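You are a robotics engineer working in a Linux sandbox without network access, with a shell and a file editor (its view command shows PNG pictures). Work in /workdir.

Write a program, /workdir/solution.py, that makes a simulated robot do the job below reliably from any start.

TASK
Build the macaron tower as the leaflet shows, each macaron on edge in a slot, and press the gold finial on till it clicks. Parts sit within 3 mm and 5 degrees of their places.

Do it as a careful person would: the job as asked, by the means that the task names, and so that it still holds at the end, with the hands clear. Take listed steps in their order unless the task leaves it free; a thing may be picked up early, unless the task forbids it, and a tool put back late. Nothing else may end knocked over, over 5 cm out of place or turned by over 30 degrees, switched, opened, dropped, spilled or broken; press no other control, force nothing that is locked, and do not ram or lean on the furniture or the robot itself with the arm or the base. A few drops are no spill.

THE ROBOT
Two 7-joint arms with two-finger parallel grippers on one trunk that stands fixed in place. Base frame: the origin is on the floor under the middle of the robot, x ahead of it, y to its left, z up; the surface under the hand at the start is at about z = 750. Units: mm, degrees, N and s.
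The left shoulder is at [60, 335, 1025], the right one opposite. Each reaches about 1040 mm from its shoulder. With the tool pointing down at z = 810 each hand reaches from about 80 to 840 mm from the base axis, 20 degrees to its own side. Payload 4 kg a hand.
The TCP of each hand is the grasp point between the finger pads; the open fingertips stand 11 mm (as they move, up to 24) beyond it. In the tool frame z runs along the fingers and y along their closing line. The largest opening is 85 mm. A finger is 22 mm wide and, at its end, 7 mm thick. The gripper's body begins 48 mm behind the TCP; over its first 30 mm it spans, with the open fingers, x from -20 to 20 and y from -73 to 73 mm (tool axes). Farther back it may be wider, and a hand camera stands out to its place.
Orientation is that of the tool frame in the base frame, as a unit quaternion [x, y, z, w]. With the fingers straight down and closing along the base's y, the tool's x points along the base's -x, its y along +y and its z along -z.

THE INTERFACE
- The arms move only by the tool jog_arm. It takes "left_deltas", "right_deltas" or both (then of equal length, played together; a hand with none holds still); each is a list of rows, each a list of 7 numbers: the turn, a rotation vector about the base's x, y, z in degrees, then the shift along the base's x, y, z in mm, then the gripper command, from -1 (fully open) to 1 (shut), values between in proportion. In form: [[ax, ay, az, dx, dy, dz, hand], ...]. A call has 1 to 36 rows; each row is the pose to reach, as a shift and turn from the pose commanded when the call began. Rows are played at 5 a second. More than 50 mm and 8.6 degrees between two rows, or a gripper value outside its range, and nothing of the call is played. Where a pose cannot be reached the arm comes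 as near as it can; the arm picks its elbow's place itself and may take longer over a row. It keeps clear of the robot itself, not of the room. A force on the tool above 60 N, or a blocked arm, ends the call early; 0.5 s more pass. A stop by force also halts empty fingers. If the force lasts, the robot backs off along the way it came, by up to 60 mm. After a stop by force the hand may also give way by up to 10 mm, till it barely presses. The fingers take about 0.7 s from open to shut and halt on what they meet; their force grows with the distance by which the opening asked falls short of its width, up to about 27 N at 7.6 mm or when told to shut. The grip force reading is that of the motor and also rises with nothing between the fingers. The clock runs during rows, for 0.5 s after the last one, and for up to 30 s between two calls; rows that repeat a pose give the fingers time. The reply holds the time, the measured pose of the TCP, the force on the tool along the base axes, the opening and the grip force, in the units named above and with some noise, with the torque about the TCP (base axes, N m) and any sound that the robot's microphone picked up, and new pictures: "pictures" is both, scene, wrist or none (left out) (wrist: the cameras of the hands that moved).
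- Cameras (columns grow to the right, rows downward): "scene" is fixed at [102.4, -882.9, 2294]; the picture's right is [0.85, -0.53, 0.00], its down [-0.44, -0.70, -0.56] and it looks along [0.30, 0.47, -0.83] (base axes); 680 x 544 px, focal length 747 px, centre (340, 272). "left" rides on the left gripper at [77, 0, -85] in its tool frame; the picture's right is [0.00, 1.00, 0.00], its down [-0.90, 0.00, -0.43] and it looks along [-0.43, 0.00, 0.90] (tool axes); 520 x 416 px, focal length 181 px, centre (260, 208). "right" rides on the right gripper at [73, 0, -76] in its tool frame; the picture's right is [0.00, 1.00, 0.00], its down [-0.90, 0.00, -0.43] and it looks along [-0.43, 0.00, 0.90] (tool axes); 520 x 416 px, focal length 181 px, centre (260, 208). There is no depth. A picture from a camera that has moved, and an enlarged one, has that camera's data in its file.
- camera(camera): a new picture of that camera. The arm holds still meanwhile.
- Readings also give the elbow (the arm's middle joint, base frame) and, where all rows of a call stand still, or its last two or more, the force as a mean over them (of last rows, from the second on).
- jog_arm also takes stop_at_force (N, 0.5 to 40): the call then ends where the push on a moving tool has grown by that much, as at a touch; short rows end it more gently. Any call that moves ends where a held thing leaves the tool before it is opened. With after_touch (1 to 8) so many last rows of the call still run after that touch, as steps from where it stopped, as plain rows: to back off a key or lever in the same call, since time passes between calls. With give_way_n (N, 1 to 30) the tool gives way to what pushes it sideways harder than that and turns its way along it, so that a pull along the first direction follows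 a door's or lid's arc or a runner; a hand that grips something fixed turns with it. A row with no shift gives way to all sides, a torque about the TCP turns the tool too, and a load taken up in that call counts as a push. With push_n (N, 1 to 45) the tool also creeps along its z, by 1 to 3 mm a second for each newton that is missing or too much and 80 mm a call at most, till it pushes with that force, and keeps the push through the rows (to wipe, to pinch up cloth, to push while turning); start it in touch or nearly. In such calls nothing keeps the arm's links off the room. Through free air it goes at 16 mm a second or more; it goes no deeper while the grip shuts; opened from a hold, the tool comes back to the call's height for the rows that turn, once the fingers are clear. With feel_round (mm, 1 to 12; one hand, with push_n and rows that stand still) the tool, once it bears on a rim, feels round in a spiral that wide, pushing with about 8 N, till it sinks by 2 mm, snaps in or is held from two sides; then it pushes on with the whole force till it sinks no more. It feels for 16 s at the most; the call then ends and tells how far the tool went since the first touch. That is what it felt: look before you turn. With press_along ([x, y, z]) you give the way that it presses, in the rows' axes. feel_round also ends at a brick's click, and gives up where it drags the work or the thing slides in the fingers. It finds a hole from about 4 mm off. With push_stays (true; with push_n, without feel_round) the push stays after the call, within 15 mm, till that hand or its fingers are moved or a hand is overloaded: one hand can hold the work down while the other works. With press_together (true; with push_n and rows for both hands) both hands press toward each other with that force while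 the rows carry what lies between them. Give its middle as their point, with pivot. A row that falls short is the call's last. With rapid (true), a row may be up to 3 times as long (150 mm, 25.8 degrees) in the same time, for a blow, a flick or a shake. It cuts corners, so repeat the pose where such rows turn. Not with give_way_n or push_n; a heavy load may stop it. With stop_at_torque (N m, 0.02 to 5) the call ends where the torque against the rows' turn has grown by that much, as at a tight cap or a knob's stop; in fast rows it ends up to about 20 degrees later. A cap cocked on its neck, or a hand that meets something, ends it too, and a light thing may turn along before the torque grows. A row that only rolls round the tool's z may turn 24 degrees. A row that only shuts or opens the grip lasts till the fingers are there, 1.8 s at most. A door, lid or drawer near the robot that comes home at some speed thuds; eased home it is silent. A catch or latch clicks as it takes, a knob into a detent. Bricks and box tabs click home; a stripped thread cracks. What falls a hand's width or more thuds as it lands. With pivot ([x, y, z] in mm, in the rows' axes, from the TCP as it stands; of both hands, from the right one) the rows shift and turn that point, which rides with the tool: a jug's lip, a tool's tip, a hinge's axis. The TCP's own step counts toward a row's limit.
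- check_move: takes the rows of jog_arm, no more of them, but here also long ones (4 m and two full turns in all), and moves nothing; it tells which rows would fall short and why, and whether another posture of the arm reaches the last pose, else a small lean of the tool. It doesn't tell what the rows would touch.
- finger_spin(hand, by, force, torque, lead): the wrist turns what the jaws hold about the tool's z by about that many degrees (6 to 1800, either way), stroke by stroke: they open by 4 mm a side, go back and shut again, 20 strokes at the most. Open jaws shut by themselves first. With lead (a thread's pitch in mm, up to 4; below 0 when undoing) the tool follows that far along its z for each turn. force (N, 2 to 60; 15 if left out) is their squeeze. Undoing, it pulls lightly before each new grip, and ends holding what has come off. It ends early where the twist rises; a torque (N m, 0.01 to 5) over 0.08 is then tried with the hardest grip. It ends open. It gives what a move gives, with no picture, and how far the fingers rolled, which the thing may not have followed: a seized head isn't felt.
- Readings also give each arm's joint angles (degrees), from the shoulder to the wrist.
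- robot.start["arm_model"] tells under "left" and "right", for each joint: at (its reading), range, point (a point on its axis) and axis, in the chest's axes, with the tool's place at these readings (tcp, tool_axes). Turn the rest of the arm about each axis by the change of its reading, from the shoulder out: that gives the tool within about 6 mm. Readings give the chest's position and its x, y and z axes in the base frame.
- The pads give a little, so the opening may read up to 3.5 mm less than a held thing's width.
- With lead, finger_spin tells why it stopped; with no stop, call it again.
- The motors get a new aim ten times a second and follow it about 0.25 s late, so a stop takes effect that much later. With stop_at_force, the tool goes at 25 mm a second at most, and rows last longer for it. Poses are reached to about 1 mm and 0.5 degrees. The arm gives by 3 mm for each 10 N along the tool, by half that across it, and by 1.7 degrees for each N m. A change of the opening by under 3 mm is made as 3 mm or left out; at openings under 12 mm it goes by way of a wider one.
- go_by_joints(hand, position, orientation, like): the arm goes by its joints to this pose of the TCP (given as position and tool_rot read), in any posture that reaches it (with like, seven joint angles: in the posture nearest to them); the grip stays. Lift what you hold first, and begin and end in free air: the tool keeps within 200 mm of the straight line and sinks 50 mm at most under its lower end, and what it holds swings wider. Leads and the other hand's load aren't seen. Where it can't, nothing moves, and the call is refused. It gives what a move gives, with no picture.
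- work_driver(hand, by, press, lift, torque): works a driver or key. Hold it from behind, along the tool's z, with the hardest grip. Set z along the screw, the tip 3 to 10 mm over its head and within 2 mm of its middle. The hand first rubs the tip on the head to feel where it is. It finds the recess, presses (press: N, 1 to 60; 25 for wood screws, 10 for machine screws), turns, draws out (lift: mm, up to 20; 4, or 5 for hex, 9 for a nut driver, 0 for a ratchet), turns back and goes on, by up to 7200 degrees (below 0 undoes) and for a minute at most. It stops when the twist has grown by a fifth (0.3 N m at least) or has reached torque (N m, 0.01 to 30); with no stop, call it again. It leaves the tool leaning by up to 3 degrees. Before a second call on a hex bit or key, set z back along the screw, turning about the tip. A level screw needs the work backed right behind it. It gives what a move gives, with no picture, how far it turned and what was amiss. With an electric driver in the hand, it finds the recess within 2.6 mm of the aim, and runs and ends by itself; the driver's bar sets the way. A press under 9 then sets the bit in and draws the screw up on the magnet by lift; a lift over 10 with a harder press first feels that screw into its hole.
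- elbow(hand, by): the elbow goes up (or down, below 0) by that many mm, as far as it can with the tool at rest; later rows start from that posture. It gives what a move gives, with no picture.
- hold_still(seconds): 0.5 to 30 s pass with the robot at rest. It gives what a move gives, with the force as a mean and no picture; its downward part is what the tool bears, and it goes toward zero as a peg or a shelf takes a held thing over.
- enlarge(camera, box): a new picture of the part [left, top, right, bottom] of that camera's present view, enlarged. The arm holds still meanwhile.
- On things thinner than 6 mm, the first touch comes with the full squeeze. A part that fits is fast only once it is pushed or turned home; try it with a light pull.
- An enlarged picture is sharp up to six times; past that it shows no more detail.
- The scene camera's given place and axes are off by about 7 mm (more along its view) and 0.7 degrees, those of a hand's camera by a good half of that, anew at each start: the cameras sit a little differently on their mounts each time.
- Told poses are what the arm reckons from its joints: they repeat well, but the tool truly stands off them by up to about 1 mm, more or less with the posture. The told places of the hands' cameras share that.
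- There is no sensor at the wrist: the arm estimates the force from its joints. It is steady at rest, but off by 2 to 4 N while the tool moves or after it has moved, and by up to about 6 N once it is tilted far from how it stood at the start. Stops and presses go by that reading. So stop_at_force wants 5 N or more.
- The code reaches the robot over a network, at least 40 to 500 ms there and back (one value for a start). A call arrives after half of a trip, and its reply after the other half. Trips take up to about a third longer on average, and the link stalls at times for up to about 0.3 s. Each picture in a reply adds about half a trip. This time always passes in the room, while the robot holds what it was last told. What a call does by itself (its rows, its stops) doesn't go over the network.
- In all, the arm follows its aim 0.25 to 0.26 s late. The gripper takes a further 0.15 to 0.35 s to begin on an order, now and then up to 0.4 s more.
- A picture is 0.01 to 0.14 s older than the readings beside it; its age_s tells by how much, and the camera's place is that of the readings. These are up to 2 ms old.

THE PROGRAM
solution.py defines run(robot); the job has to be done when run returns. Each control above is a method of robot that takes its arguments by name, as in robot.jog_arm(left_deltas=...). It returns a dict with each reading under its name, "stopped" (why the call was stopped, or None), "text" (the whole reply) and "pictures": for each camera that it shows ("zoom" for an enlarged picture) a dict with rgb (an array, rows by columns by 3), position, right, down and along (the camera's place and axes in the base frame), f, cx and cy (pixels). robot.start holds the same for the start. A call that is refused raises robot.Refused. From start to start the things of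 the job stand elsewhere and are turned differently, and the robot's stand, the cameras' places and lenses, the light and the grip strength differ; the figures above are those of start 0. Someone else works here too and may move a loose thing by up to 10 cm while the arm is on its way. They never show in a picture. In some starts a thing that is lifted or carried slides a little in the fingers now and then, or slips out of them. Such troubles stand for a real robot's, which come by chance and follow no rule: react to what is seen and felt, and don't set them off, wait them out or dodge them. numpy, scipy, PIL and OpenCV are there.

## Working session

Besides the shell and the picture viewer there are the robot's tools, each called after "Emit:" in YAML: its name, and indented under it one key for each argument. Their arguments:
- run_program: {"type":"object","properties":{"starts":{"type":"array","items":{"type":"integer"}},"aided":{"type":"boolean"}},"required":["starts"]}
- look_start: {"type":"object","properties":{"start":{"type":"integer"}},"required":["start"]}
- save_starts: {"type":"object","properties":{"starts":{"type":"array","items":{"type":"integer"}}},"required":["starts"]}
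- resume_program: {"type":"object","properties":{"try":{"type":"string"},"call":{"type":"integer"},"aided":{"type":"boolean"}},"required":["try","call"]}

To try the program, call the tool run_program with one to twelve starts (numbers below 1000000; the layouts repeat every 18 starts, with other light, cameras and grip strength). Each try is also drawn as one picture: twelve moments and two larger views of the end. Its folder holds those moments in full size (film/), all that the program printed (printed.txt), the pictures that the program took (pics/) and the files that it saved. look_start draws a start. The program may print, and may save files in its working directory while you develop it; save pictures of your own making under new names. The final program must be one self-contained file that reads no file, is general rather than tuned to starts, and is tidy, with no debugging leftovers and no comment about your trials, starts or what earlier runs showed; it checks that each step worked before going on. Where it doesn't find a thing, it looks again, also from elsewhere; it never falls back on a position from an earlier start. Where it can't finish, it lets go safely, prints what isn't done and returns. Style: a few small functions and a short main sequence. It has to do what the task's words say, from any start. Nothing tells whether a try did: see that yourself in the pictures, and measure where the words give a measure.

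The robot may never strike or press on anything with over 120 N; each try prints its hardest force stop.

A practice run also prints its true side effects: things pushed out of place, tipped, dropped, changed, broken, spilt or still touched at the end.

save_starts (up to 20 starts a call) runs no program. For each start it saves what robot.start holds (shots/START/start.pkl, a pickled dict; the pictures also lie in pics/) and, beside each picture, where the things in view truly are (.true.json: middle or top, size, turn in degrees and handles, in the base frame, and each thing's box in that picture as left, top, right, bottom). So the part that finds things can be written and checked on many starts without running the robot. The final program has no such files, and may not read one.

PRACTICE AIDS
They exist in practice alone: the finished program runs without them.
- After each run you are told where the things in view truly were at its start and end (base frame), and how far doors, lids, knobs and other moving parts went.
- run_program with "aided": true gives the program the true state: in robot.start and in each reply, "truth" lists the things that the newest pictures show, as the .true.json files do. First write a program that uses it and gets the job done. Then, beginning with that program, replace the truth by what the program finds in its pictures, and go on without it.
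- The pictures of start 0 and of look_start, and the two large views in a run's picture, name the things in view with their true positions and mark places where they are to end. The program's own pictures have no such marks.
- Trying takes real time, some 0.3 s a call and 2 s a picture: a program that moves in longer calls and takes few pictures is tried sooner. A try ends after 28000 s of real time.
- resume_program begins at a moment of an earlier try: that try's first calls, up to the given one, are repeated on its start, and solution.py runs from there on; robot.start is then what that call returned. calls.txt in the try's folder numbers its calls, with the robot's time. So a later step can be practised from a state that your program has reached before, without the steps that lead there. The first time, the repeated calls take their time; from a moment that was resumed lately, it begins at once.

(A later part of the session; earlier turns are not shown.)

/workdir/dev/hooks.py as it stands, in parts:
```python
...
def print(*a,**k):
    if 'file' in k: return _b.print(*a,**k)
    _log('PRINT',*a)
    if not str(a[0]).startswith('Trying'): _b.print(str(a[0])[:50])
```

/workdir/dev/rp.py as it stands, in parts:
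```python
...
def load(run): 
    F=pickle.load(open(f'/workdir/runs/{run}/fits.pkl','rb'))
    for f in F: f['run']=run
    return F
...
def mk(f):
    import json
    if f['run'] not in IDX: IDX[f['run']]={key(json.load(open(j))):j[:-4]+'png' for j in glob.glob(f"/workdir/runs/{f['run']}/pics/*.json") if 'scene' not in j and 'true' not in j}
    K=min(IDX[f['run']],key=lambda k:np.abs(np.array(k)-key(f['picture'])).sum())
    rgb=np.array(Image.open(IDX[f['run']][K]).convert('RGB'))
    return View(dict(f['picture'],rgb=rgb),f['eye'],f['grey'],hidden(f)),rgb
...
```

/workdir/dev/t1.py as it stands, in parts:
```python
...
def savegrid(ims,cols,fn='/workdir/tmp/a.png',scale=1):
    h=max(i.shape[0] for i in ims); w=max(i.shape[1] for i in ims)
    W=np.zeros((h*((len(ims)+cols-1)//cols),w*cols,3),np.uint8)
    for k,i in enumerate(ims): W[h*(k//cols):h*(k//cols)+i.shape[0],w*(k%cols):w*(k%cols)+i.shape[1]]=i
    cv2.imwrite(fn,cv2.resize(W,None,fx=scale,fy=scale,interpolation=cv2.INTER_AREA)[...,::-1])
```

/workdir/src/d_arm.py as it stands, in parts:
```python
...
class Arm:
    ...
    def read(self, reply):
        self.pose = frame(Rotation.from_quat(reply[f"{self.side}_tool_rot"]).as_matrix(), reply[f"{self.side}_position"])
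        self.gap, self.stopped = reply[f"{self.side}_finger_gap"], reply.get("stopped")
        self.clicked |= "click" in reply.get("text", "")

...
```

```bash
cd /workdir && ls runs/015_start5 | head; dev/lg 015_start5 117 135 m | cut -c1-300; echo; dev/lg 015_start13 121 135 m | cut -c1-300; grep CHOOSE runs/015_start5/log.txt | cut -c1-110; grep CHOOSE runs/015_start13/log.txt | cut -c1-110
```

```text
calls.txt
film
film.png
fits.pkl
log.txt
pics
printed.txt
solution.py
#117 SURVEY missing []
#117 CHOOSE purple left cost 1.09 seat 4 at [568.2 289.6 780. ] lean 0 camz 0.00 head -14 width 26 depth 3.2
#118 go_ r [ 369.8 -370.4 1080. ] F [-0.3, 2.7, -1.0] gap 85.1 0.2 
#119 go_ l [568.4 289. 934.4] F [1.8, -0.6, 0.6] gap 85.1 0.1 
#120 jog l [567.6 290.3 875.6] F [0.0, 0.0, 0.0] gap 85.1 0.1 
#121 jog l [567.6 290.3 875.8] F [-0.1, 0.0, 0.0] gap 39.6 0.1 
#123 FIT pick 0.86 86 d [ 0.1 0.8 0. 0. -0. 3.6] purple [568.3 290.3 780. ] tilt 90.0 az 80 | err [-0.7 0.3 0. ] tyaw -10.0 ttilt 90
#124 jog l [568.7 290.4 840.2] F [0.0, 0.6, 0.0] gap 39.6 0.1 
#125 jog l [567.8 289.8 817.7] F [0.9, -0.2, 0.6] gap 39.6 0.1 9 
#126 jog l [569.1 290.2 800.2] F [1.4, -0.1, 0.6] gap 39.6 0.0 8 
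#126 LOWER short -0.2 off [ 0.8 -0.1 -0.2 0.2 -0.1 0.1]
#127 jog l [568.8 290.6 800.4] F [2.1, -0.2, -0.7] gap 23.1 32.4 
#128 jog l [568.4 290.4 817.9] F [1.1, -1.0, -1.6] gap 24.4 0.0 stopped in row 2 (left hand): the held thing left the tool; the commanded pose is now the measured one {'s
#128 TROUBLE stopped in row 2 (left hand): the held thing left the tool; the commanded pose is now the measured one
#128 PLAN_DELIVERY lean 5 camz 0.08 head -68
#129 jog l [568.6 290.4 935.1] F [0.5, 0.3, 0.1] gap 24.4 0.1 
#130 go_ l [629.6 54.2 934.9] F [0.1, -0.7, 0.3] gap 24.4 0.1 
#131 jog l [628.9 55.2 909.6] F [0.6, -0.7, -1.0] gap 24.4 0.0 
#133 FIT check_tower 0.86 205 d [-1.2 -1. 0.1 0. -0. 0.1] base [648.8 0.3 773.7] tilt 0.1 az -94 yaw -176.2 | err [-0.2 0.3 0.7] tyaw -86.0 ttilt 0 dyaw -0.2
#135 FIT check_grip 0.02 58 d [ 0.2 0. 0.2 -0. 0. 0. ] purple [629.2 53.7 889.1] tilt 89.8 az 22 | err [ 8.2 -109.3 109.1] tyaw -10.0 ttilt 90

#121 SURVEY missing []
#121 CHOOSE purple left cost 1.10 seat 0 at [562.4 114.9 780. ] lean 0 camz 0.00 head -5 width 26 depth 3.2
#122 go_ r [ 369.6 -370.1 1080. ] F [0.0, -0.9, 0.3] gap 85.0 0.0 
#123 go_ l [562.9 114.8 934.4] F [-0.9, -1.1, 0.3] gap 85.0 0.0 
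#124 jog l [561.7 115.1 876. ] F [-1.0, -0.7, 1.6] gap 85.0 0.1 
#125 jog l [561.7 115.1 876.2] F [-1.0, -0.6, 1.5] gap 40.6 0.1 
#127 FIT pick 0.92 86 d [ 0.6 0.5 0. 0. -0. 0.3] purple [563. 115.3 780. ] tilt 90.0 az 85 | err [1. 0.3 0. ] tyaw -5.0 ttilt 90
#128 jog l [563. 115.7 840.2] F [-1.0, -1.6, 1.1] gap 40.6 0.0 
#129 jog l [563.2 114.4 817.5] F [0.1, -0.4, 2.3] gap 40.6 0.0 9 
#130 jog l [562.8 115.8 800. ] F [-0.7, -1.7, 1.3] gap 40.6 0.1 8 
#130 LOWER short -0.4 off [-0.2 0.5 -0.4 -0.5 0. 0.3]
#131 jog l [562.8 115.8 800.1] F [-0.7, -1.7, 1.5] gap 27.7 0.1 stopped in row 3 (left hand): the held thing left the tool; the commanded pose is now the measured one {'s
#131 TROUBLE stopped in row 3 (left hand): the held thing left the tool; the commanded pose is now the measured one
#132 jog l [562.8 115.5 934. ] F [-0.2, -0.9, 1.7] gap 25.0 0.1 
#133 go_ l [ 540.1 100.4 1069.2] F [-1.2, -0.6, -1.1] gap 25.0 0.0 
137s #117 CHOOSE purple macaron left cost 1.09 seat 4 at [568.2 289.6 780. ] lean 0 camz 0.00 head -14 width 2
198s #185 CHOOSE purple macaron left cost 1.07 seat 4 at [620.6 162.4 780. ] lean 0 camz 0.00 head -9 width 26
239s #216 CHOOSE purple macaron left cost 1.11 seat 0 at [567.9 288.7 780. ] lean 0 camz 0.00 head -9 width 26
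298s #285 CHOOSE purple macaron left cost 1.11 seat 0 at [567.9 288.4 780. ] lean 0 camz 0.00 head -10 width 2
366s #361 CHOOSE purple macaron left cost 1.11 seat 0 at [567.7 288.1 780. ] lean 0 camz -0.00 head -8 width 2
433s #437 CHOOSE purple macaron left cost 1.11 seat 0 at [567.4 287.8 780. ] lean 0 camz -0.00 head -8 width 2
499s #509 CHOOSE purple macaron left cost 1.11 seat 0 at [567.6 287.  780. ] lean 0 camz 0.00 head -10 width 2
565s #582 CHOOSE purple macaron left cost 1.11 seat 0 at [567.5 287.2 780. ] lean 0 camz 0.00 head -12 width 2
632s #658 CHOOSE purple macaron left cost 1.11 seat 0 at [567.6 286.8 780. ] lean 0 camz 0.00 head -10 width 2
699s #734 CHOOSE purple macaron left cost 1.12 seat 0 at [547.9 175.4 780. ] lean 0 camz -0.00 head -9 width 2
739s #765 CHOOSE purple macaron right cost 1.13 seat 0 at [ 517.2 -164.7  780. ] lean 0 camz 0.00 head 18 widt
776s #796 CHOOSE purple macaron left cost 1.21 seat 0 at [567.9 287.  780. ] lean 0 camz 0.00 head -10 width 2
842s #868 CHOOSE purple macaron left cost 1.21 seat 0 at [567.6 287.2 780. ] lean 0 camz 0.00 head -12 width 2
912s #945 CHOOSE purple macaron left cost 1.21 seat 0 at [567.4 287.  780. ] lean 0 camz 0.00 head -9 width 26
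981s #1017 CHOOSE purple macaron left cost 1.21 seat 0 at [567.5 286.8 780. ] lean 0 camz 0.00 head -9 width 2
1048s #1090 CHOOSE purple macaron left cost 1.21 seat 0 at [567.5 287.8 780. ] lean 0 camz 0.00 head -10 width
1117s #1166 CHOOSE purple macaron left cost 1.21 seat 0 at [567.4 287.1 780. ] lean 0 camz 0.00 head -10 width
1185s #1241 CHOOSE purple macaron left cost 1.21 seat 0 at [567.2 286.9 780. ] lean 0 camz 0.00 head -9 width 
1252s #1316 CHOOSE purple macaron left cost 1.21 seat 0 at [567.2 286.5 780. ] lean 0 camz 0.00 head -10 width
1322s #1390 CHOOSE purple macaron left cost 1.21 seat 0 at [567.  287.2 780. ] lean 0 camz 0.00 head -10 width
1391s #1463 CHOOSE purple macaron left cost 1.21 seat 0 at [567.1 287.4 780. ] lean 0 camz 0.00 head -10 width
1459s #1537 CHOOSE purple macaron left cost 1.21 seat 0 at [567.  286.9 780. ] lean 0 camz 0.00 head -9 width 
1528s #1612 CHOOSE purple macaron left cost 1.21 seat 0 at [566.6 286.9 780. ] lean 0 camz 0.00 head -10 width
138s #121 CHOOSE purple macaron left cost 1.10 seat 0 at [562.4 114.9 780. ] lean 0 camz 0.00 head -5 width 26
236s #195 CHOOSE purple macaron left cost 1.16 seat 4 at [562.7 115.6 780. ] lean 0 camz 0.00 head -5 width 26
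300s #267 CHOOSE purple macaron left cost 1.15 seat 0 at [488.6 121.3 780. ] lean 0 camz -0.00 head -5 width 2
341s #298 CHOOSE purple macaron right cost 1.20 seat 0 at [ 673. -132.  780.] lean 0 camz 0.00 head 3 width 26
382s #329 CHOOSE purple macaron left cost 1.24 seat 2 at [498.5 237.7 780. ] lean 0 camz -0.00 head -3 width 2
420s #360 CHOOSE purple macaron left cost 1.36 seat 0 at [562.3 115.7 780. ] lean 0 camz 0.00 head -5 width 26
486s #433 CHOOSE purple macaron left cost 1.36 seat 0 at [562.7 116.1 780. ] lean 0 camz 0.00 head -5 width 26
557s #510 CHOOSE purple macaron left cost 1.36 seat 0 at [562.4 116.7 780. ] lean 0 camz 0.00 head -4 width 26
628s #586 CHOOSE purple macaron left cost 1.36 seat 0 at [562.3 116.1 780. ] lean 0 camz 0.00 head -6 width 26
698s #660 CHOOSE purple macaron left cost 1.36 seat 0 at [562.3 116.4 780. ] lean 0 camz 0.00 head -5 width 26
767s #736 CHOOSE purple macaron left cost 1.36 seat 0 at [561.6 115.8 780. ] lean 0 camz 0.00 head -5 width 26
838s #812 CHOOSE purple macaron left cost 1.36 seat 0 at [561.8 116.  780. ] lean 0 camz 0.00 head -5 width 26
909s #889 CHOOSE purple macaron left cost 1.36 seat 0 at [561.8 116.6 780. ] lean 0 camz 0.00 head -5 width 26
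979s #963 CHOOSE purple macaron left cost 1.36 seat 0 at [561.6 116.9 780. ] lean 0 camz 0.00 head -5 width 26
1051s #1038 CHOOSE purple macaron left cost 1.36 seat 0 at [562.1 116.2 780. ] lean 0 camz 0.00 head -5 width 
1120s #1110 CHOOSE purple macaron left cost 1.36 seat 0 at [562.1 116.  780. ] lean 0 camz 0.00 head -5 width 
1189s #1185 CHOOSE purple macaron left cost 1.35 seat 0 at [562.3 116.6 780. ] lean 0 camz 0.00 head -4 width 
```

```bash
cd /workdir && cat dev/rp.py | head -40; cat runs/015_start5/printed.txt | tail -5; sed -n 120,132p runs/015_start5/calls.txt | cut -c1-300; dev/lg 015_start5 216 232 m | cut -c1-200; grep -n 'left the tool' runs/01[25]_*/log.txt | grep -v TROUBLE | grep -v PRINT | cut -c1-400
```

```text
exec(open('/workdir/dev/t1.py').read())
from PIL import Image
KINDS={k.name:k for k in LEAFLET}
def load(run): 
    F=pickle.load(open(f'/workdir/runs/{run}/fits.pkl','rb'))
    for f in F: f['run']=run
    return F
def hidden(f):
    h=[apply(f['tool'],box(*s)) for s in hand_boxes(f['gap'],f['gap'])[:6]]+[apply(f['tool'],box((-40,24),(-45,45),(-75,-45)))]
    if f['held'] and f['masked']: h+=[apply(f['tool']@f['held'][1],b) for b in KINDS[f['held'][0]].solids]
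    return h
IDX={}
def key(c): return tuple(np.r_[c['position'],c['cx'],c['cy'],c['f']])
def mk(f):
    import json
    if f['run'] not in IDX: IDX[f['run']]={key(json.load(open(j))):j[:-4]+'png' for j in glob.glob(f"/workdir/runs/{f['run']}/pics/*.json") if 'scene' not in j and 'true' not in j}
    K=min(IDX[f['run']],key=lambda k:np.abs(np.array(k)-key(f['picture'])).sum())
    rgb=np.array(Image.open(IDX[f['run']][K]).convert('RGB'))
    return View(dict(f['picture'],rgb=rgb),f['eye'],f['grey'],hidden(f)),rgb
def show(fs,cols=3,scale=1,refit=False,maps=None):
    ims=[]
    for f in fs:
        v,rgb=mk(f); k=KINDS[f['kind']]; T,s=fit(v,k,f['guess'],f['spreads'],f['axes']) if refit else (f['pose'],f['share'])
        ims.append(draw(v,k,T,rgb,f"{f['run'][4:]} #{f['n']} {f['who']} {s:.2f}"))
        if maps: ims.append(np.dstack([np.uint8(np.clip(v.maps[k.colour],0,1)*255)]*3))
    savegrid(ims,cols,scale=scale)
if __name__=='__main__' and len(sys.argv)>2:
    F=load(sys.argv[1]); show([f for f in F if f['who']!='wide' and str(f['n']) in sys.argv[2].split(',')],int(sys.argv[3]) if len(sys.argv)>3 else 3,maps=len(sys.argv)>4)
Trying again: the purple macaron is not in its place.
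Trying again: the purple macaron is not in its place.
Trying again: the purple macaron is not in its place.
Trying again: the purple macaron is not in its place.
Stopped: the purple macaron could not be set. Not done: purple macaron, purple macaron, column, large tier, teal macaron, teal macaron, teal macaron, teal macaron, column, small tier, white macaron, white macaron, white macaron, finial
120 147.7 s jog_arm
121 149.7 s jog_arm
122 149.8 s camera
123 150.0 s enlarge
124 151.4 s jog_arm
125 153.1 s jog_arm
126 155.7 s jog_arm
127 158.2 s jog_arm
128 159.0 s jog_arm
129 160.7 s jog_arm
130 163.4 s go_by_joints
131 164.5 s jog_arm
132 164.6 s camera
#216 FIT put_on_tower 0.92 86 d [-0.6 0.1 0.4 0.1 -0.2 -0.2] purple [621.9 65.2 784.7] tilt 89.7 az 22 | err [-0.1 -0.8 0.7] tyaw -68.0 ttilt 90
#216 CHOOSE purple left cost 1.11 seat 0 at [567.9 288.7 780. ] lean 0 camz 0.00 head -9 width 26 depth 3.2
#217 go_ l [568. 289.1 934.9] F [-0.6, -0.2, -0.1] gap 37.6 0.1 
#218 jog l [567.7 288.1 875.2] F [1.3, -1.1, -0.2] gap 37.6 0.0 
#219 jog l [567.7 288.2 875.4] F [1.3, -1.2, -0.4] gap 40.5 0.0 
#221 FIT pick 0.72 86 d [ 0. 1.2 -0. 0. -0. -1.7] purple [568. 289.9 780. ] tilt 90.0 az 80 | err [-1. -0.1 -0. ] tyaw -10.0 ttilt 90
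#222 jog l [567.7 290. 840.9] F [1.1, 0.6, 0.5] gap 40.5 0.1 
#223 jog l [568. 289.8 816.9] F [1.6, 0.2, -1.0] gap 40.5 0.0 9 
#224 jog l [568.5 289.8 800.4] F [0.1, -0.9, 0.5] gap 40.5 0.1 8 
#224 LOWER short -0.0 off [ 0.5 -0.1 -0. 0.3 -0. 0. ]
#225 jog l [568.5 289.8 800.5] F [0.2, -0.9, 0.3] gap 24.4 0.1 
#226 jog l [567.8 290.1 845.9] F [1.5, -0.5, -0.1] gap 24.4 0.1 
#228 FIT check_grip 0.20 61 d [ 1.1 -0.1 0.7 -0.1 -0.2 -0.3] purple [568.3 290.1 824.7] tilt 90.1 az 80 | err [-0.7 0.1 44.7] tyaw -10.0 ttilt 90
#228 PLAN_DELIVERY lean 0 camz -0.00 head 4
#229 jog l [568.5 289.7 935.3] F [-1.3, -1.9, 0.6] gap 24.4 0.1 
#230 go_ l [603.9 -4.1 935. ] F [0.3, 0.3, 0.4] gap 24.4 0.1 
#231 jog l [603.8 -3.7 914.5] F [1.2, -1.4, -1.2] gap 24.4 0.1 
runs/015_start13/log.txt:104:160s #131     jog l [562.8 115.8 800.1] F [-0.7, -1.7, 1.5] gap 27.7 0.1 q [ 22  47   0  84   0  50 -18] elb 218  stopped in row 3 (left hand): the held thing left the tool; the commanded pose is now the measured one {'stopped in row 3 (left hand)': 'the held thing left the tool; the commanded pose is now the measured one'} 
runs/015_start14/log.txt:248:331s #285     jog l [470.4 396.7 910.9] F [1.9, 1.5, -1.6] gap 14.7 0.0 q [-8 33  0 90  2 72  6] elb 368  stopped in row 4 (left hand): the held thing left the tool; the commanded pose is now the measured one {'stopped in row 4 (left hand)': 'the held thing left the tool; the commanded pose is now the measured one'} 
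runs/015_start5/log.txt:101:159s #128     jog l [568.4 290.4 817.9] F [1.1, -1.0, -1.6] gap 24.4 0.0 q [ 4 42  0 91 -1 48  7] elb 314  stopped in row 2 (left hand): the held thing left the tool; the commanded pose is now the measured one {'stopped in row 2 (left hand)': 'the held thing left the tool; the commanded pose is now the measured one'} 
```

```bash
cd /workdir && cat > tmp/v.py <<'E'
exec(open('/workdir/dev/h.py').read())
ims=[]
for run,ns in (('015_start5',(123,221,228,1617)),('015_start13',(127,201,208,1190))):
    F=load(run)
    for n in ns:
        f=min([f for f in F if f['who']!='wide'],key=lambda f:abs(f['n']-n)); v,rgb=mk(f); ims.append(rgb.copy())
savegrid(ims,4,scale=.9)
E
python3 tmp/v.py; cat dev/h.py | head
```

```text
exec(open('/workdir/dev/rp.py').read().split("if __name__")[0])
```

View /workdir/tmp/a.png

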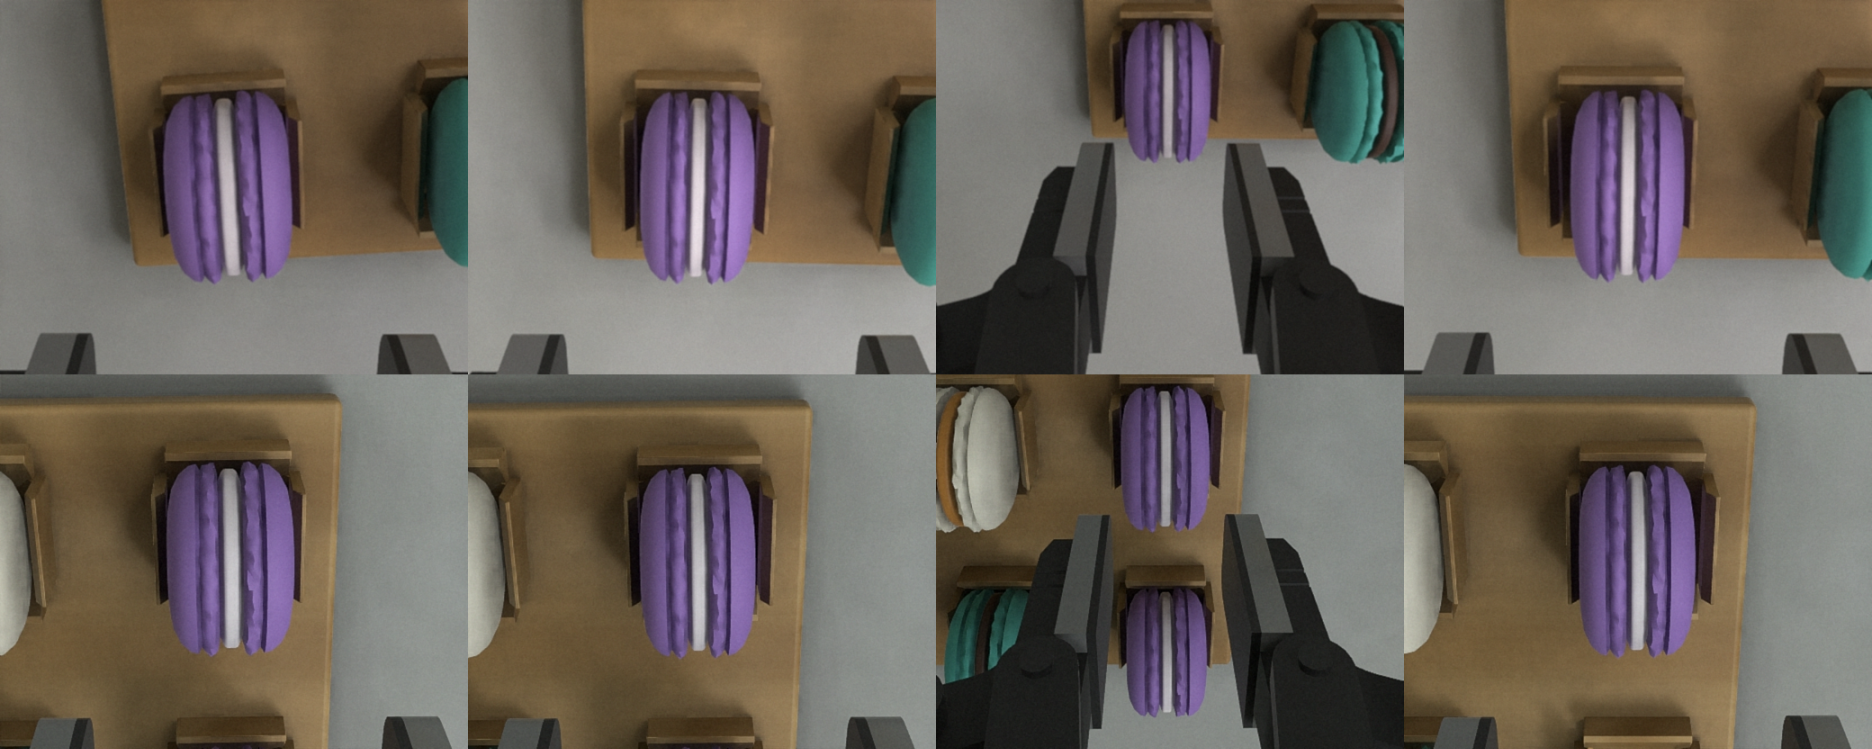

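```bash
cd /workdir && cp solution.py tmp/solution_prev.py; for r in 015_start5:127 015_start13:131 015_start4:124 015_start5:195 015_start5:225 015_start2:132; do n=${r#*:}; grep -E "^($((n-1))|$n) " runs/${r%:*}/calls.txt | tr '\n' ' '; echo $r; done
cat > solution.py <<'E'
def run(robot):
    g=lambda o:1-2*o/85
    r=robot.jog_arm(left_deltas=[[0]*6+[g(24.2)]])
    print(r['t'],r['left_finger_gap'],r['left_grip_force'],r['left_wrist_force'],r['left_position'],r['stopped'])
    for i in range(3):
        r=robot.hold_still(seconds=.5)
        print(r['t'],r['left_finger_gap'],r['left_grip_force'],r['left_wrist_force'],r['left_position'],r['stopped'])
E
```

```text
126 155.7 s jog_arm 127 158.2 s jog_arm 015_start5:127
130 157.3 s jog_arm 131 159.8 s jog_arm 015_start13:131
123 185.8 s jog_arm 124 188.1 s jog_arm 015_start4:124
194 217.0 s jog_arm 195 218.6 s jog_arm 015_start5:195
224 251.0 s jog_arm 225 252.6 s jog_arm 015_start5:225
131 163.1 s jog_arm 132 164.8 s jog_arm 015_start2:132
```

Emit:
resume_program:
  try: "015_start5"
  call: 126
  aided: true

```text
start 5: the program ran to its end; ended at 162 s after 4 calls; force stops 0; side effects: none; picture: runs/016_start5/film.png
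truly, at the start (base frame, mm): tower base middle [649.0, 0.0, 773.0], turned -86.0 degrees; tower column middle [478.0, 115.0, 776.0], turned 92.0 degrees; large tier middle [807.0, 357.0, 768.0], turned 156.0 degrees; tower column middle [727.0, -179.0, 776.0], turned -166.0 degrees; small tier middle [774.0, -359.0, 768.0], turned 1.0 degrees; purple macaron middle [569.0, 290.0, 780.0], turned -10.0 degrees; purple macaron middle [464.0, -243.0, 780.0], turned 18.0 degrees; purple macaron middle [621.0, 163.0, 780.0], turned -10.0 degrees; purple macaron middle [516.0, -165.0, 780.0], turned 18.0 degrees; purple macaron middle [548.0, 176.0, 780.0], turned -10.0 degrees; teal macaron middle [534.0, -221.0, 780.0], turned 18.0 degrees; teal macaron middle [558.0, 233.0, 780.0], turned -10.0 degrees; teal macaron middle [642.0, 277.0, 780.0], turned -10.0 degrees; teal macaron middle [481.0, -298.0, 780.0], turned 18.0 degrees; white macaron middle [446.0, -188.0, 780.0], turned 18.0 degrees; white macaron middle [631.0, 220.0, 780.0], turned -10.0 degrees
truly, at the end (base frame, mm): tower base middle [649.0, 0.0, 773.0], turned -86.0 degrees; tower column middle [478.0, 115.0, 776.0], turned 92.0 degrees; large tier middle [807.0, 357.0, 768.0], turned 156.0 degrees; tower column middle [727.0, -179.0, 776.0], turned -166.0 degrees; small tier middle [774.0, -359.0, 768.0], turned 1.0 degrees; purple macaron middle [569.0, 290.0, 780.0], turned -10.0 degrees; purple macaron middle [464.0, -243.0, 780.0], turned 18.0 degrees; purple macaron middle [621.0, 163.0, 780.0], turned -10.0 degrees; purple macaron middle [516.0, -165.0, 780.0], turned 18.0 degrees; purple macaron middle [548.0, 176.0, 780.0], turned -10.0 degrees; teal macaron middle [534.0, -221.0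, 780.0], turned 18.0 degrees; teal macaron middle [558.0, 233.0, 780.0], turned -10.0 degrees; teal macaron middle [642.0, 277.0, 780.0], turned -10.0 degrees; teal macaron middle [481.0, -298.0, 780.0], turned 18.0 degrees; white macaron middle [446.0, -188.0, 780.0], turned 18.0 degrees; white macaron middle [631.0, 220.0, 780.0], turned -10.0 degrees
158.2 23.1 33.4 [2.1, -0.4, -0.3] [568.6, 290.5, 800.6] None
159.3 24.4 0.1 [2.3, -0.4, -0.7] [568.6, 290.5, 800.6] None
160.4 24.4 0.0 [2.0, -0.3, -0.8] [568.6, 290.5, 800.7] None
161.6 24.4 0.0 [2.0, -0.3, -0.9] [568.6, 290.5, 800.7] None
```

```bash
cd /workdir && cat > solution.py <<'E'
def run(robot):
    g=lambda o:1-2*o/85
    def f(o,dz=0):
        r=robot.jog_arm(left_deltas=[[0]*5+[dz,g(o)]])
        print(o,dz,r['t'],r['left_finger_gap'],r['left_grip_force'],r['left_wrist_force'],r['left_position'],r['stopped'])
    for o in (36,32,28.5,40,30,40,27,40): f(o)
    f(40,-2)
    for o in (36,32,28.5,40): f(o)
    f(40,4)
    for o in (24.2,40,24.2,40): f(o)
    f(40,-2)
    for o in (24.2,40): f(o)
E
```

```text
(no output)
```

Emit:
resume_program:
  try: "015_start5"
  call: 126
  aided: true

```text
start 5: the program ran to its end; ended at 181 s after 21 calls; force stops 0; side effects: none; picture: runs/017_start5/film.png
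truly, at the start (base frame, mm): tower base middle [649.0, 0.0, 773.0], turned -86.0 degrees; tower column middle [478.0, 115.0, 776.0], turned 92.0 degrees; large tier middle [807.0, 357.0, 768.0], turned 156.0 degrees; tower column middle [727.0, -179.0, 776.0], turned -166.0 degrees; small tier middle [774.0, -359.0, 768.0], turned 1.0 degrees; purple macaron middle [569.0, 290.0, 780.0], turned -10.0 degrees; purple macaron middle [464.0, -243.0, 780.0], turned 18.0 degrees; purple macaron middle [621.0, 163.0, 780.0], turned -10.0 degrees; purple macaron middle [516.0, -165.0, 780.0], turned 18.0 degrees; purple macaron middle [548.0, 176.0, 780.0], turned -10.0 degrees; teal macaron middle [534.0, -221.0, 780.0], turned 18.0 degrees; teal macaron middle [558.0, 233.0, 780.0], turned -10.0 degrees; teal macaron middle [642.0, 277.0, 780.0], turned -10.0 degrees; teal macaron middle [481.0, -298.0, 780.0], turned 18.0 degrees; white macaron middle [446.0, -188.0, 780.0], turned 18.0 degrees; white macaron middle [631.0, 220.0, 780.0], turned -10.0 degrees
truly, at the end (base frame, mm): tower base middle [649.0, 0.0, 773.0], turned -86.0 degrees; tower column middle [478.0, 115.0, 776.0], turned 92.0 degrees; large tier middle [807.0, 357.0, 768.0], turned 156.0 degrees; tower column middle [727.0, -179.0, 776.0], turned -166.0 degrees; small tier middle [774.0, -359.0, 768.0], turned 1.0 degrees; purple macaron middle [569.0, 290.0, 780.0], turned -10.0 degrees; purple macaron middle [464.0, -243.0, 780.0], turned 18.0 degrees; purple macaron middle [621.0, 163.0, 780.0], turned -10.0 degrees; purple macaron middle [516.0, -165.0, 780.0], turned 18.0 degrees; purple macaron middle [548.0, 176.0, 780.0], turned -10.0 degrees; teal macaron middle [534.0, -221.0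, 780.0], turned 18.0 degrees; teal macaron middle [558.0, 233.0, 780.0], turned -10.0 degrees; teal macaron middle [642.0, 277.0, 780.0], turned -10.0 degrees; teal macaron middle [481.0, -298.0, 780.0], turned 18.0 degrees; white macaron middle [446.0, -188.0, 780.0], turned 18.0 degrees; white macaron middle [631.0, 220.0, 780.0], turned -10.0 degrees
36 0 157.1 35.6 0.1 [1.8, -0.2, -0.8] [568.8, 290.5, 800.7] None
32 0 158.4 31.7 0.1 [1.8, -0.4, -0.9] [568.8, 290.5, 800.8] None
28.5 0 159.7 28.8 0.0 [1.8, -0.4, -0.7] [568.8, 290.5, 800.8] None
40 0 161.0 39.6 0.0 [1.7, -0.3, -0.8] [568.8, 290.5, 800.8] None
30 0 162.2 29.7 0.0 [1.6, -0.4, -0.7] [568.8, 290.5, 800.8] None
40 0 163.4 39.6 0.0 [2.0, -0.5, -0.9] [568.8, 290.5, 800.8] None
27 0 164.7 26.8 0.0 [1.7, -0.5, -0.8] [568.8, 290.5, 800.8] None
40 0 165.9 39.6 0.0 [1.7, -0.5, -1.0] [568.8, 290.5, 800.8] None
40 -2 166.7 39.6 0.1 [1.7, -0.4, 0.8] [569.0, 290.6, 798.7] None
36 0 168.1 35.6 0.0 [1.9, -0.7, 0.7] [569.0, 290.6, 798.7] None
32 0 169.4 31.7 0.3 [1.2, 0.2, 2.4] [569.1, 290.8, 799.2] None
28.5 0 170.8 28.8 0.8 [0.9, -0.7, 3.5] [569.3, 290.6, 799.8] None
40 0 172.0 40.0 0.1 [1.4, -0.1, -1.5] [569.0, 290.5, 798.3] None
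40 4 172.8 40.0 0.0 [0.6, -1.1, -1.1] [568.8, 290.3, 803.1] None
24.2 0 174.1 25.5 5.2 [0.6, -1.4, -1.2] [568.9, 290.3, 802.9] None
40 0 175.3 40.5 0.0 [0.7, -1.2, -1.3] [568.9, 290.3, 802.9] None
24.2 0 176.7 25.5 4.3 [0.6, -1.2, -1.2] [568.8, 290.3, 802.9] None
40 0 177.9 40.5 0.1 [0.8, -1.2, -1.3] [568.8, 290.3, 802.9] None
40 -2 178.8 40.5 0.1 [1.4, -0.5, 0.7] [568.7, 290.3, 800.4] None
24.2 0 180.0 25.5 4.0 [1.3, -0.6, 0.7] [568.7, 290.3, 800.6] None
40 0 181.3 40.5 0.0 [1.2, -0.5, 0.6] [568.7, 290.3, 800.6] None
```

```bash
cd /workdir && cat > solution.py <<'E'
def run(robot):
    g=lambda o:1-2*o/85
    t=[robot.start['t']]
    def f(o,dz=0,dy=0):
        r=robot.jog_arm(left_deltas=[[0]*4+[dy,dz,g(o)]])
        print(o,dy,round(r['t']-t[0],1),r['left_finger_gap'],r['left_grip_force'],end=' | '); t[0]=r['t']; return r
    t[0]=robot.hold_still(seconds=1.3)['t']
    for i in range(14):
        r=f(24.2)
        if r['left_grip_force']>10 or r['left_finger_gap']<24.8: break
        f(85 if i%2 else 40); 
        if i%2: f(40)
        print()
E
```

```text
(no output)
```

Emit:
resume_program:
  try: "015_start5"
  call: 126
  aided: true

```text
start 5: the program ran to its end; ended at 159 s after 2 calls; force stops 0; side effects: none; picture: runs/018_start5/film.png
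truly, at the start (base frame, mm): tower base middle [649.0, 0.0, 773.0], turned -86.0 degrees; tower column middle [478.0, 115.0, 776.0], turned 92.0 degrees; large tier middle [807.0, 357.0, 768.0], turned 156.0 degrees; tower column middle [727.0, -179.0, 776.0], turned -166.0 degrees; small tier middle [774.0, -359.0, 768.0], turned 1.0 degrees; purple macaron middle [569.0, 290.0, 780.0], turned -10.0 degrees; purple macaron middle [464.0, -243.0, 780.0], turned 18.0 degrees; purple macaron middle [621.0, 163.0, 780.0], turned -10.0 degrees; purple macaron middle [516.0, -165.0, 780.0], turned 18.0 degrees; purple macaron middle [548.0, 176.0, 780.0], turned -10.0 degrees; teal macaron middle [534.0, -221.0, 780.0], turned 18.0 degrees; teal macaron middle [558.0, 233.0, 780.0], turned -10.0 degrees; teal macaron middle [642.0, 277.0, 780.0], turned -10.0 degrees; teal macaron middle [481.0, -298.0, 780.0], turned 18.0 degrees; white macaron middle [446.0, -188.0, 780.0], turned 18.0 degrees; white macaron middle [631.0, 220.0, 780.0], turned -10.0 degrees
truly, at the end (base frame, mm): tower base middle [649.0, 0.0, 773.0], turned -86.0 degrees; tower column middle [478.0, 115.0, 776.0], turned 92.0 degrees; large tier middle [807.0, 357.0, 768.0], turned 156.0 degrees; tower column middle [727.0, -179.0, 776.0], turned -166.0 degrees; small tier middle [774.0, -359.0, 768.0], turned 1.0 degrees; purple macaron middle [569.0, 290.0, 780.0], turned -10.0 degrees; purple macaron middle [464.0, -243.0, 780.0], turned 18.0 degrees; purple macaron middle [621.0, 163.0, 780.0], turned -10.0 degrees; purple macaron middle [516.0, -165.0, 780.0], turned 18.0 degrees; purple macaron middle [548.0, 176.0, 780.0], turned -10.0 degrees; teal macaron middle [534.0, -221.0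, 780.0], turned 18.0 degrees; teal macaron middle [558.0, 233.0, 780.0], turned -10.0 degrees; teal macaron middle [642.0, 277.0, 780.0], turned -10.0 degrees; teal macaron middle [481.0, -298.0, 780.0], turned 18.0 degrees; white macaron middle [446.0, -188.0, 780.0], turned 18.0 degrees; white macaron middle [631.0, 220.0, 780.0], turned -10.0 degrees
24.2 0 1.2 25.5 11.7 |
```

```bash
cd /workdir && cat > solution.py <<'E'
def run(robot):
    g=lambda o:1-2*o/85
    t=[robot.start['t']]
    def p(o,r):
        print(o,round(r['t']-t[0],1),r['left_finger_gap'],r['left_grip_force'],end=' | '); t[0]=r['t']; return r
    def f(o,dz=0,dy=0): return p(o,robot.jog_arm(left_deltas=[[0]*4+[dy,dz,g(o)]]))
    def h(): return p('h',robot.hold_still(seconds=.5))
    t[0]=robot.hold_still(seconds=1.3)['t']
    for i in range(8):
        f(24.2); h(); r=h()
        if r['left_grip_force']>10 or r['left_finger_gap']<24.8: break
        f(85); f(40)
        print()
    print()
    for o in (40,22,40,21,40,20,40): f(o); h()
E
```

```text
(no output)
```

Emit:
resume_program:
  try: "015_start5"
  call: 126
  aided: true

```text
start 5: the program ran to its end; ended at 178 s after 18 calls; force stops 0; side effects: none; picture: runs/019_start5/film.png
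truly, at the start (base frame, mm): tower base middle [649.0, 0.0, 773.0], turned -86.0 degrees; tower column middle [478.0, 115.0, 776.0], turned 92.0 degrees; large tier middle [807.0, 357.0, 768.0], turned 156.0 degrees; tower column middle [727.0, -179.0, 776.0], turned -166.0 degrees; small tier middle [774.0, -359.0, 768.0], turned 1.0 degrees; purple macaron middle [569.0, 290.0, 780.0], turned -10.0 degrees; purple macaron middle [464.0, -243.0, 780.0], turned 18.0 degrees; purple macaron middle [621.0, 163.0, 780.0], turned -10.0 degrees; purple macaron middle [516.0, -165.0, 780.0], turned 18.0 degrees; purple macaron middle [548.0, 176.0, 780.0], turned -10.0 degrees; teal macaron middle [534.0, -221.0, 780.0], turned 18.0 degrees; teal macaron middle [558.0, 233.0, 780.0], turned -10.0 degrees; teal macaron middle [642.0, 277.0, 780.0], turned -10.0 degrees; teal macaron middle [481.0, -298.0, 780.0], turned 18.0 degrees; white macaron middle [446.0, -188.0, 780.0], turned 18.0 degrees; white macaron middle [631.0, 220.0, 780.0], turned -10.0 degrees
truly, at the end (base frame, mm): tower base middle [649.0, 0.0, 773.0], turned -86.0 degrees; tower column middle [478.0, 115.0, 776.0], turned 92.0 degrees; large tier middle [807.0, 357.0, 768.0], turned 156.0 degrees; tower column middle [727.0, -179.0, 776.0], turned -166.0 degrees; small tier middle [774.0, -359.0, 768.0], turned 1.0 degrees; purple macaron middle [569.0, 290.0, 780.0], turned -10.0 degrees; purple macaron middle [464.0, -243.0, 780.0], turned 18.0 degrees; purple macaron middle [621.0, 163.0, 780.0], turned -10.0 degrees; purple macaron middle [516.0, -165.0, 780.0], turned 18.0 degrees; purple macaron middle [548.0, 176.0, 780.0], turned -10.0 degrees; teal macaron middle [534.0, -221.0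, 780.0], turned 18.0 degrees; teal macaron middle [558.0, 233.0, 780.0], turned -10.0 degrees; teal macaron middle [642.0, 277.0, 780.0], turned -10.0 degrees; teal macaron middle [481.0, -298.0, 780.0], turned 18.0 degrees; white macaron middle [446.0, -188.0, 780.0], turned 18.0 degrees; white macaron middle [631.0, 220.0, 780.0], turned -10.0 degrees
24.2 1.2 25.5 11.7 | h 1.1 24.4 34.0 | h 1.2 24.4 0.0 | 
40 1.4 40.5 0.0 | h 1.2 40.5 0.0 | 22 1.2 23.1 2.2 | h 1.1 23.1 1.8 | 40 1.3 40.0 0.2 | h 1.1 40.0 0.0 | 21 1.3 22.9 6.1 | h 1.1 22.9 5.9 | 40 1.3 40.5 0.0 | h 1.1 40.5 0.1 | 20 1.4 22.9 10.3 | h 1.2 22.9 10.3 | 40 1.2 40.5 0.0 | h 1.1 40.5 0.1 |
```

```bash
cd /workdir && cat > solution.py <<'E'
def run(robot):
    g=lambda o:1-2*o/85
    t=[robot.start['t']]
    def p(o,r):
        print(o,round(r['t']-t[0],1),r['left_finger_gap'],r['left_grip_force'],r['left_position'][2],end=' | '); t[0]=r['t']; return r
    def f(o,dz=0,dy=0): return p(o,robot.jog_arm(left_deltas=[[0]*4+[dy,dz,g(o)]]))
    def h(): return p('h',robot.hold_still(seconds=.5))
    for dz in (2,-1,-1,-.7,-.7,-.7):
        f(40,dz); f(24.2); r=h()
        if r['left_grip_force']>10 or r['left_finger_gap']<24.8: break
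        f(40)
        print()
E
```

```text
(no output)
```

Emit:
resume_program:
  try: "015_start5"
  call: 126
  aided: true

```text
start 5: the program ran to its end; ended at 183 s after 24 calls; force stops 0; side effects: none; picture: runs/020_start5/film.png
truly, at the start (base frame, mm): tower base middle [649.0, 0.0, 773.0], turned -86.0 degrees; tower column middle [478.0, 115.0, 776.0], turned 92.0 degrees; large tier middle [807.0, 357.0, 768.0], turned 156.0 degrees; tower column middle [727.0, -179.0, 776.0], turned -166.0 degrees; small tier middle [774.0, -359.0, 768.0], turned 1.0 degrees; purple macaron middle [569.0, 290.0, 780.0], turned -10.0 degrees; purple macaron middle [464.0, -243.0, 780.0], turned 18.0 degrees; purple macaron middle [621.0, 163.0, 780.0], turned -10.0 degrees; purple macaron middle [516.0, -165.0, 780.0], turned 18.0 degrees; purple macaron middle [548.0, 176.0, 780.0], turned -10.0 degrees; teal macaron middle [534.0, -221.0, 780.0], turned 18.0 degrees; teal macaron middle [558.0, 233.0, 780.0], turned -10.0 degrees; teal macaron middle [642.0, 277.0, 780.0], turned -10.0 degrees; teal macaron middle [481.0, -298.0, 780.0], turned 18.0 degrees; white macaron middle [446.0, -188.0, 780.0], turned 18.0 degrees; white macaron middle [631.0, 220.0, 780.0], turned -10.0 degrees
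truly, at the end (base frame, mm): tower base middle [649.0, 0.0, 773.0], turned -86.0 degrees; tower column middle [478.0, 115.0, 776.0], turned 92.0 degrees; large tier middle [807.0, 357.0, 768.0], turned 156.0 degrees; tower column middle [727.0, -179.0, 776.0], turned -166.0 degrees; small tier middle [774.0, -359.0, 768.0], turned 1.0 degrees; purple macaron middle [569.0, 290.0, 780.0], turned -11.0 degrees; purple macaron middle [464.0, -243.0, 780.0], turned 18.0 degrees; purple macaron middle [621.0, 163.0, 780.0], turned -10.0 degrees; purple macaron middle [516.0, -165.0, 780.0], turned 18.0 degrees; purple macaron middle [548.0, 176.0, 780.0], turned -10.0 degrees; teal macaron middle [534.0, -221.0, 780.0], turned 18.0 degrees; teal macaron middle [558.0, 233.0, 780.0], turned -10.0 degrees; teal macaron middle [642.0, 277.0, 780.0], turned -10.0 degrees; teal macaron middle [481.0, -298.0, 780.0], turned 18.0 degrees; white macaron middle [446.0, -188.0, 780.0], turned 18.0 degrees; white macaron middle [631.0, 220.0, 780.0], turned -10.0 degrees
40 0.9 39.6 0.0 803.1 | 24.2 1.2 25.5 6.1 803.0 | h 1.1 25.5 5.9 803.0 | 40 1.3 40.5 0.0 803.0 | 
40 0.8 40.5 0.0 802.0 | 24.2 1.2 25.5 4.5 802.0 | h 1.2 25.5 4.4 802.0 | 40 1.2 40.5 0.0 802.0 | 
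40 0.9 40.5 0.1 800.9 | 24.2 1.2 25.5 3.3 800.9 | h 1.1 25.5 4.4 800.9 | 40 1.3 40.5 0.2 800.9 | 
40 0.8 40.5 0.0 799.5 | 24.2 1.2 25.5 4.3 800.2 | h 1.2 25.5 3.6 800.2 | 40 1.2 40.5 0.0 800.0 | 
40 0.9 40.5 0.0 799.0 | 24.2 1.3 25.5 3.9 800.4 | h 1.1 25.5 4.0 800.4 | 40 1.4 40.5 0.1 798.7 | 
40 1.0 40.5 0.0 797.9 | 24.2 1.2 25.5 3.7 800.0 | h 1.2 25.5 4.2 800.0 | 40 1.4 40.5 0.0 797.7 |
```

```bash
cd /workdir && cat > solution.py <<'E'
def run(robot):
    g=lambda o:1-2*o/85
    t=[robot.start['t']]
    def p(o,r):
        print(o,round(r['t']-t[0],1),r['left_finger_gap'],r['left_grip_force'],end=' | '); t[0]=r['t']; return r
    def f(o,dz=0,dy=0): return p(o,robot.jog_arm(left_deltas=[[0]*4+[dy,dz,g(o)]]))
    def h(): return p('h',robot.hold_still(seconds=.5))
    for pre in ((35,40),(85,40),(85,40),(85,41),(85,39),(85,35),(85,30),(85,)):
        for o in pre: f(o)
        f(24.2); r=h()
        if r['left_grip_force']>10 or r['left_finger_gap']<24.8: break
        print()
E
```

```text
(no output)
```

Emit:
resume_program:
  try: "015_start5"
  call: 126
  aided: true

```text
start 5: the program ran to its end; ended at 199 s after 31 calls; force stops 0; side effects: tw purple1 is still touched; picture: runs/021_start5/film.png
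truly, at the start (base frame, mm): tower base middle [649.0, 0.0, 773.0], turned -86.0 degrees; tower column middle [478.0, 115.0, 776.0], turned 92.0 degrees; large tier middle [807.0, 357.0, 768.0], turned 156.0 degrees; tower column middle [727.0, -179.0, 776.0], turned -166.0 degrees; small tier middle [774.0, -359.0, 768.0], turned 1.0 degrees; purple macaron middle [569.0, 290.0, 780.0], turned -10.0 degrees; purple macaron middle [464.0, -243.0, 780.0], turned 18.0 degrees; purple macaron middle [621.0, 163.0, 780.0], turned -10.0 degrees; purple macaron middle [516.0, -165.0, 780.0], turned 18.0 degrees; purple macaron middle [548.0, 176.0, 780.0], turned -10.0 degrees; teal macaron middle [534.0, -221.0, 780.0], turned 18.0 degrees; teal macaron middle [558.0, 233.0, 780.0], turned -10.0 degrees; teal macaron middle [642.0, 277.0, 780.0], turned -10.0 degrees; teal macaron middle [481.0, -298.0, 780.0], turned 18.0 degrees; white macaron middle [446.0, -188.0, 780.0], turned 18.0 degrees; white macaron middle [631.0, 220.0, 780.0], turned -10.0 degrees
truly, at the end (base frame, mm): tower base middle [649.0, 0.0, 773.0], turned -86.0 degrees; tower column middle [478.0, 115.0, 776.0], turned 92.0 degrees; large tier middle [807.0, 357.0, 768.0], turned 156.0 degrees; tower column middle [727.0, -179.0, 776.0], turned -166.0 degrees; small tier middle [774.0, -359.0, 768.0], turned 1.0 degrees; purple macaron middle [568.0, 290.0, 780.0], turned -11.0 degrees; purple macaron middle [464.0, -243.0, 780.0], turned 18.0 degrees; purple macaron middle [621.0, 163.0, 780.0], turned -10.0 degrees; purple macaron middle [516.0, -165.0, 780.0], turned 18.0 degrees; purple macaron middle [548.0, 176.0, 780.0], turned -10.0 degrees; teal macaron middle [534.0, -221.0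, 780.0], turned 18.0 degrees; teal macaron middle [558.0, 230.0, 781.0], turned -10.0 degrees; teal macaron middle [641.0, 277.0, 780.0], turned -10.0 degrees; teal macaron middle [481.0, -298.0, 780.0], turned 18.0 degrees; white macaron middle [446.0, -188.0, 780.0], turned 18.0 degrees; white macaron middle [631.0, 220.0, 780.0], turned -10.0 degrees
35 1.3 34.8 0.1 | 40 1.0 39.6 0.1 | 24.2 2.0 25.5 4.9 | h 1.1 25.5 4.9 | 
85 1.6 85.1 0.0 | 40 1.5 40.0 0.1 | 24.2 1.2 25.5 5.1 | h 1.2 25.5 5.2 | 
85 1.6 85.1 0.1 | 40 1.8 40.0 0.2 | 24.2 1.2 25.5 5.4 | h 1.2 25.5 5.5 | 
85 1.6 85.1 0.0 | 41 1.5 41.1 0.2 | 24.2 1.2 25.5 4.2 | h 1.1 25.5 4.6 | 
85 1.5 84.7 0.0 | 39 1.4 38.7 0.0 | 24.2 1.2 25.5 5.8 | h 1.2 25.5 5.9 | 
85 1.6 85.1 0.1 | 35 1.6 34.8 0.1 | 24.2 1.3 25.5 6.0 | h 1.1 25.5 5.6 | 
85 1.7 85.1 0.0 | 30 1.4 30.4 0.0 | 24.2 1.2 25.5 4.9 | h 1.2 25.5 4.7 | 
85 1.8 85.1 0.0 | 24.2 1.6 25.5 5.2 | h 1.1 25.5 5.5 |
```

```bash
cd /workdir && cat > solution.py <<'E'
def run(robot):
    def p(r):
        print(r['t'],r['right_position'],r['right_wrist_force'],r['stopped'],[l for l in r['text'].split('\n') if not l.startswith(('left','right','chest','t:','truth'))][:4], [k for k in r if not k.startswith(('left','right'))]); return r
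    p(robot.jog_arm(right_deltas=[[0,0,0,0,0,-i,1] for i in range(1,13)],stop_at_force=7))
    for f in (12,18,24,30,38):
        r=p(robot.jog_arm(right_deltas=[[0,0,0,0,0,0,1]]*8,push_n=f,press_along=[0,0,-1]))
        if 'click' in r['text']: break
    p(robot.jog_arm(right_deltas=[[0,0,0,0,0,20,1],[0,0,0,0,0,40,1]]))
    r=robot.camera(camera='right'); print([t for t in r['truth'] if 'fin' in t['name']])
E
```

```text
(no output)
```

Emit:
resume_program:
  try: "015_start4"
  call: 696
  aided: true

```text
start 4: the program ran to its end; ended at 1050 s after 8 calls; force stops 0; side effects: none; picture: runs/022_start4/film.png
truly, at the start (base frame, mm): tower base middle [574.0, -3.0, 773.0], turned -100.0 degrees; tower column middle [739.0, 282.0, 776.0], turned -176.0 degrees; large tier middle [815.0, 93.0, 768.0], turned -79.0 degrees; tower column middle [676.0, -419.0, 776.0], turned 96.0 degrees; small tier middle [798.0, -327.0, 768.0], turned -75.0 degrees; purple macaron middle [594.0, 298.0, 780.0], turned -7.0 degrees; purple macaron middle [566.0, -221.0, 780.0], turned -2.0 degrees; purple macaron middle [653.0, 174.0, 780.0], turned -7.0 degrees; purple macaron middle [642.0, -165.0, 780.0], turned -2.0 degrees; purple macaron middle [580.0, 183.0, 780.0], turned -7.0 degrees; teal macaron middle [640.0, -223.0, 780.0], turned -2.0 degrees; teal macaron middle [587.0, 241.0, 780.0], turned -7.0 degrees; teal macaron middle [668.0, 289.0, 780.0], turned -7.0 degrees; teal macaron middle [564.0, -278.0, 780.0], turned -2.0 degrees; white macaron middle [568.0, -163.0, 780.0], turned -2.0 degrees; white macaron middle [660.0, 231.0, 780.0], turned -7.0 degrees
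truly, at the end (base frame, mm): tower base middle [574.0, -3.0, 773.0], turned -100.0 degrees; tower column middle [575.0, -3.0, 874.0], turned 148.0 degrees; large tier middle [575.0, -3.0, 842.0], turned -10.0 degrees; tower column middle [574.0, -3.0, 810.0], turned 141.0 degrees; small tier middle [576.0, -2.0, 906.0], turned 21.0 degrees; purple macaron middle [639.0, 27.0, 784.0], turned 26.0 degrees; purple macaron middle [621.0, -53.0, 784.0], turned -46.0 degrees; purple macaron middle [505.0, 10.0, 784.0], turned -9.0 degrees; purple macaron middle [541.0, -65.0, 784.0], turned 61.0 degrees; purple macaron middle [565.0, 67.0, 784.0], turned -82.0 degrees; teal macaron middle [566.0, -57.0, 848.0], turned 79.0 degrees; teal macaron middle [521.0, 6.0, 848.0], turned -9.0 degrees; teal macaron middle [584.0, 50.0, 848.0], turned -100.0 degrees; teal macaron middle [629.0, -13.0, 848.0], turned -10.0 degrees; white macaron middle [601.0, 30.0, 912.0], turned 51.0 degrees; white macaron middle [591.0, -41.0, 912.0], turned -69.0 degrees
1035.6 [580.9, 3.5, 995.1] [-0.7, -0.9, 1.4] stopped in row 8 (right hand): the force on the tool changed by as much as was asked; the commanded pose now lies on the row's line, as far along as the tool got ['heard: snap', "stopped in row 8 (right hand): the force on the tool changed by as much as was asked; the commanded pose now lies on the row's line, as far along as the tool got"] ['stopped', 'text', 't', 'chest position', 'chest axes', 'heard', 'stopped in row 8 (right hand)', 'truth', 'pictures']
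1038.0 [582.3, 4.0, 995.0] [-1.0, -1.1, 12.1] None [] ['stopped', 'text', 't', 'chest position', 'chest axes', 'truth', 'pictures']
1040.5 [583.6, 4.4, 995.0] [-0.8, -1.0, 17.8] None [] ['stopped', 'text', 't', 'chest position', 'chest axes', 'truth', 'pictures']
1042.9 [583.7, 4.6, 994.9] [-1.0, -1.3, 23.8] None [] ['stopped', 'text', 't', 'chest position', 'chest axes', 'truth', 'pictures']
1045.3 [583.9, 5.4, 994.8] [-1.1, -1.5, 29.9] None [] ['stopped', 'text', 't', 'chest position', 'chest axes', 'truth', 'pictures']
1047.7 [585.9, 6.8, 994.8] [-1.1, -0.9, 37.7] None [] ['stopped', 'text', 't', 'chest position', 'chest axes', 'truth', 'pictures']
1048.9 [581.7, 3.4, 1003.1] [0.4, 0.4, -1.4] None [] ['stopped', 'text', 't', 'chest position', 'chest axes', 'truth', 'pictures']
[]
```

```bash
cd /workdir && grep -h "heard" runs/01[25]_*/log.txt | sed -E 's/ q \[[^]]*\]//' | cut -c1-260 | head -20; grep -c . runs/015_start4/log.txt; grep '#697' runs/015_start4/log.txt
```

```text
639
1033s #697     jog r [579.9   2.7 995.1] F [-0.7, -1.4, 14.4] gap 0.0 20.3 q [30 37 -2 64 -1 68 14] elb -207 36   
```

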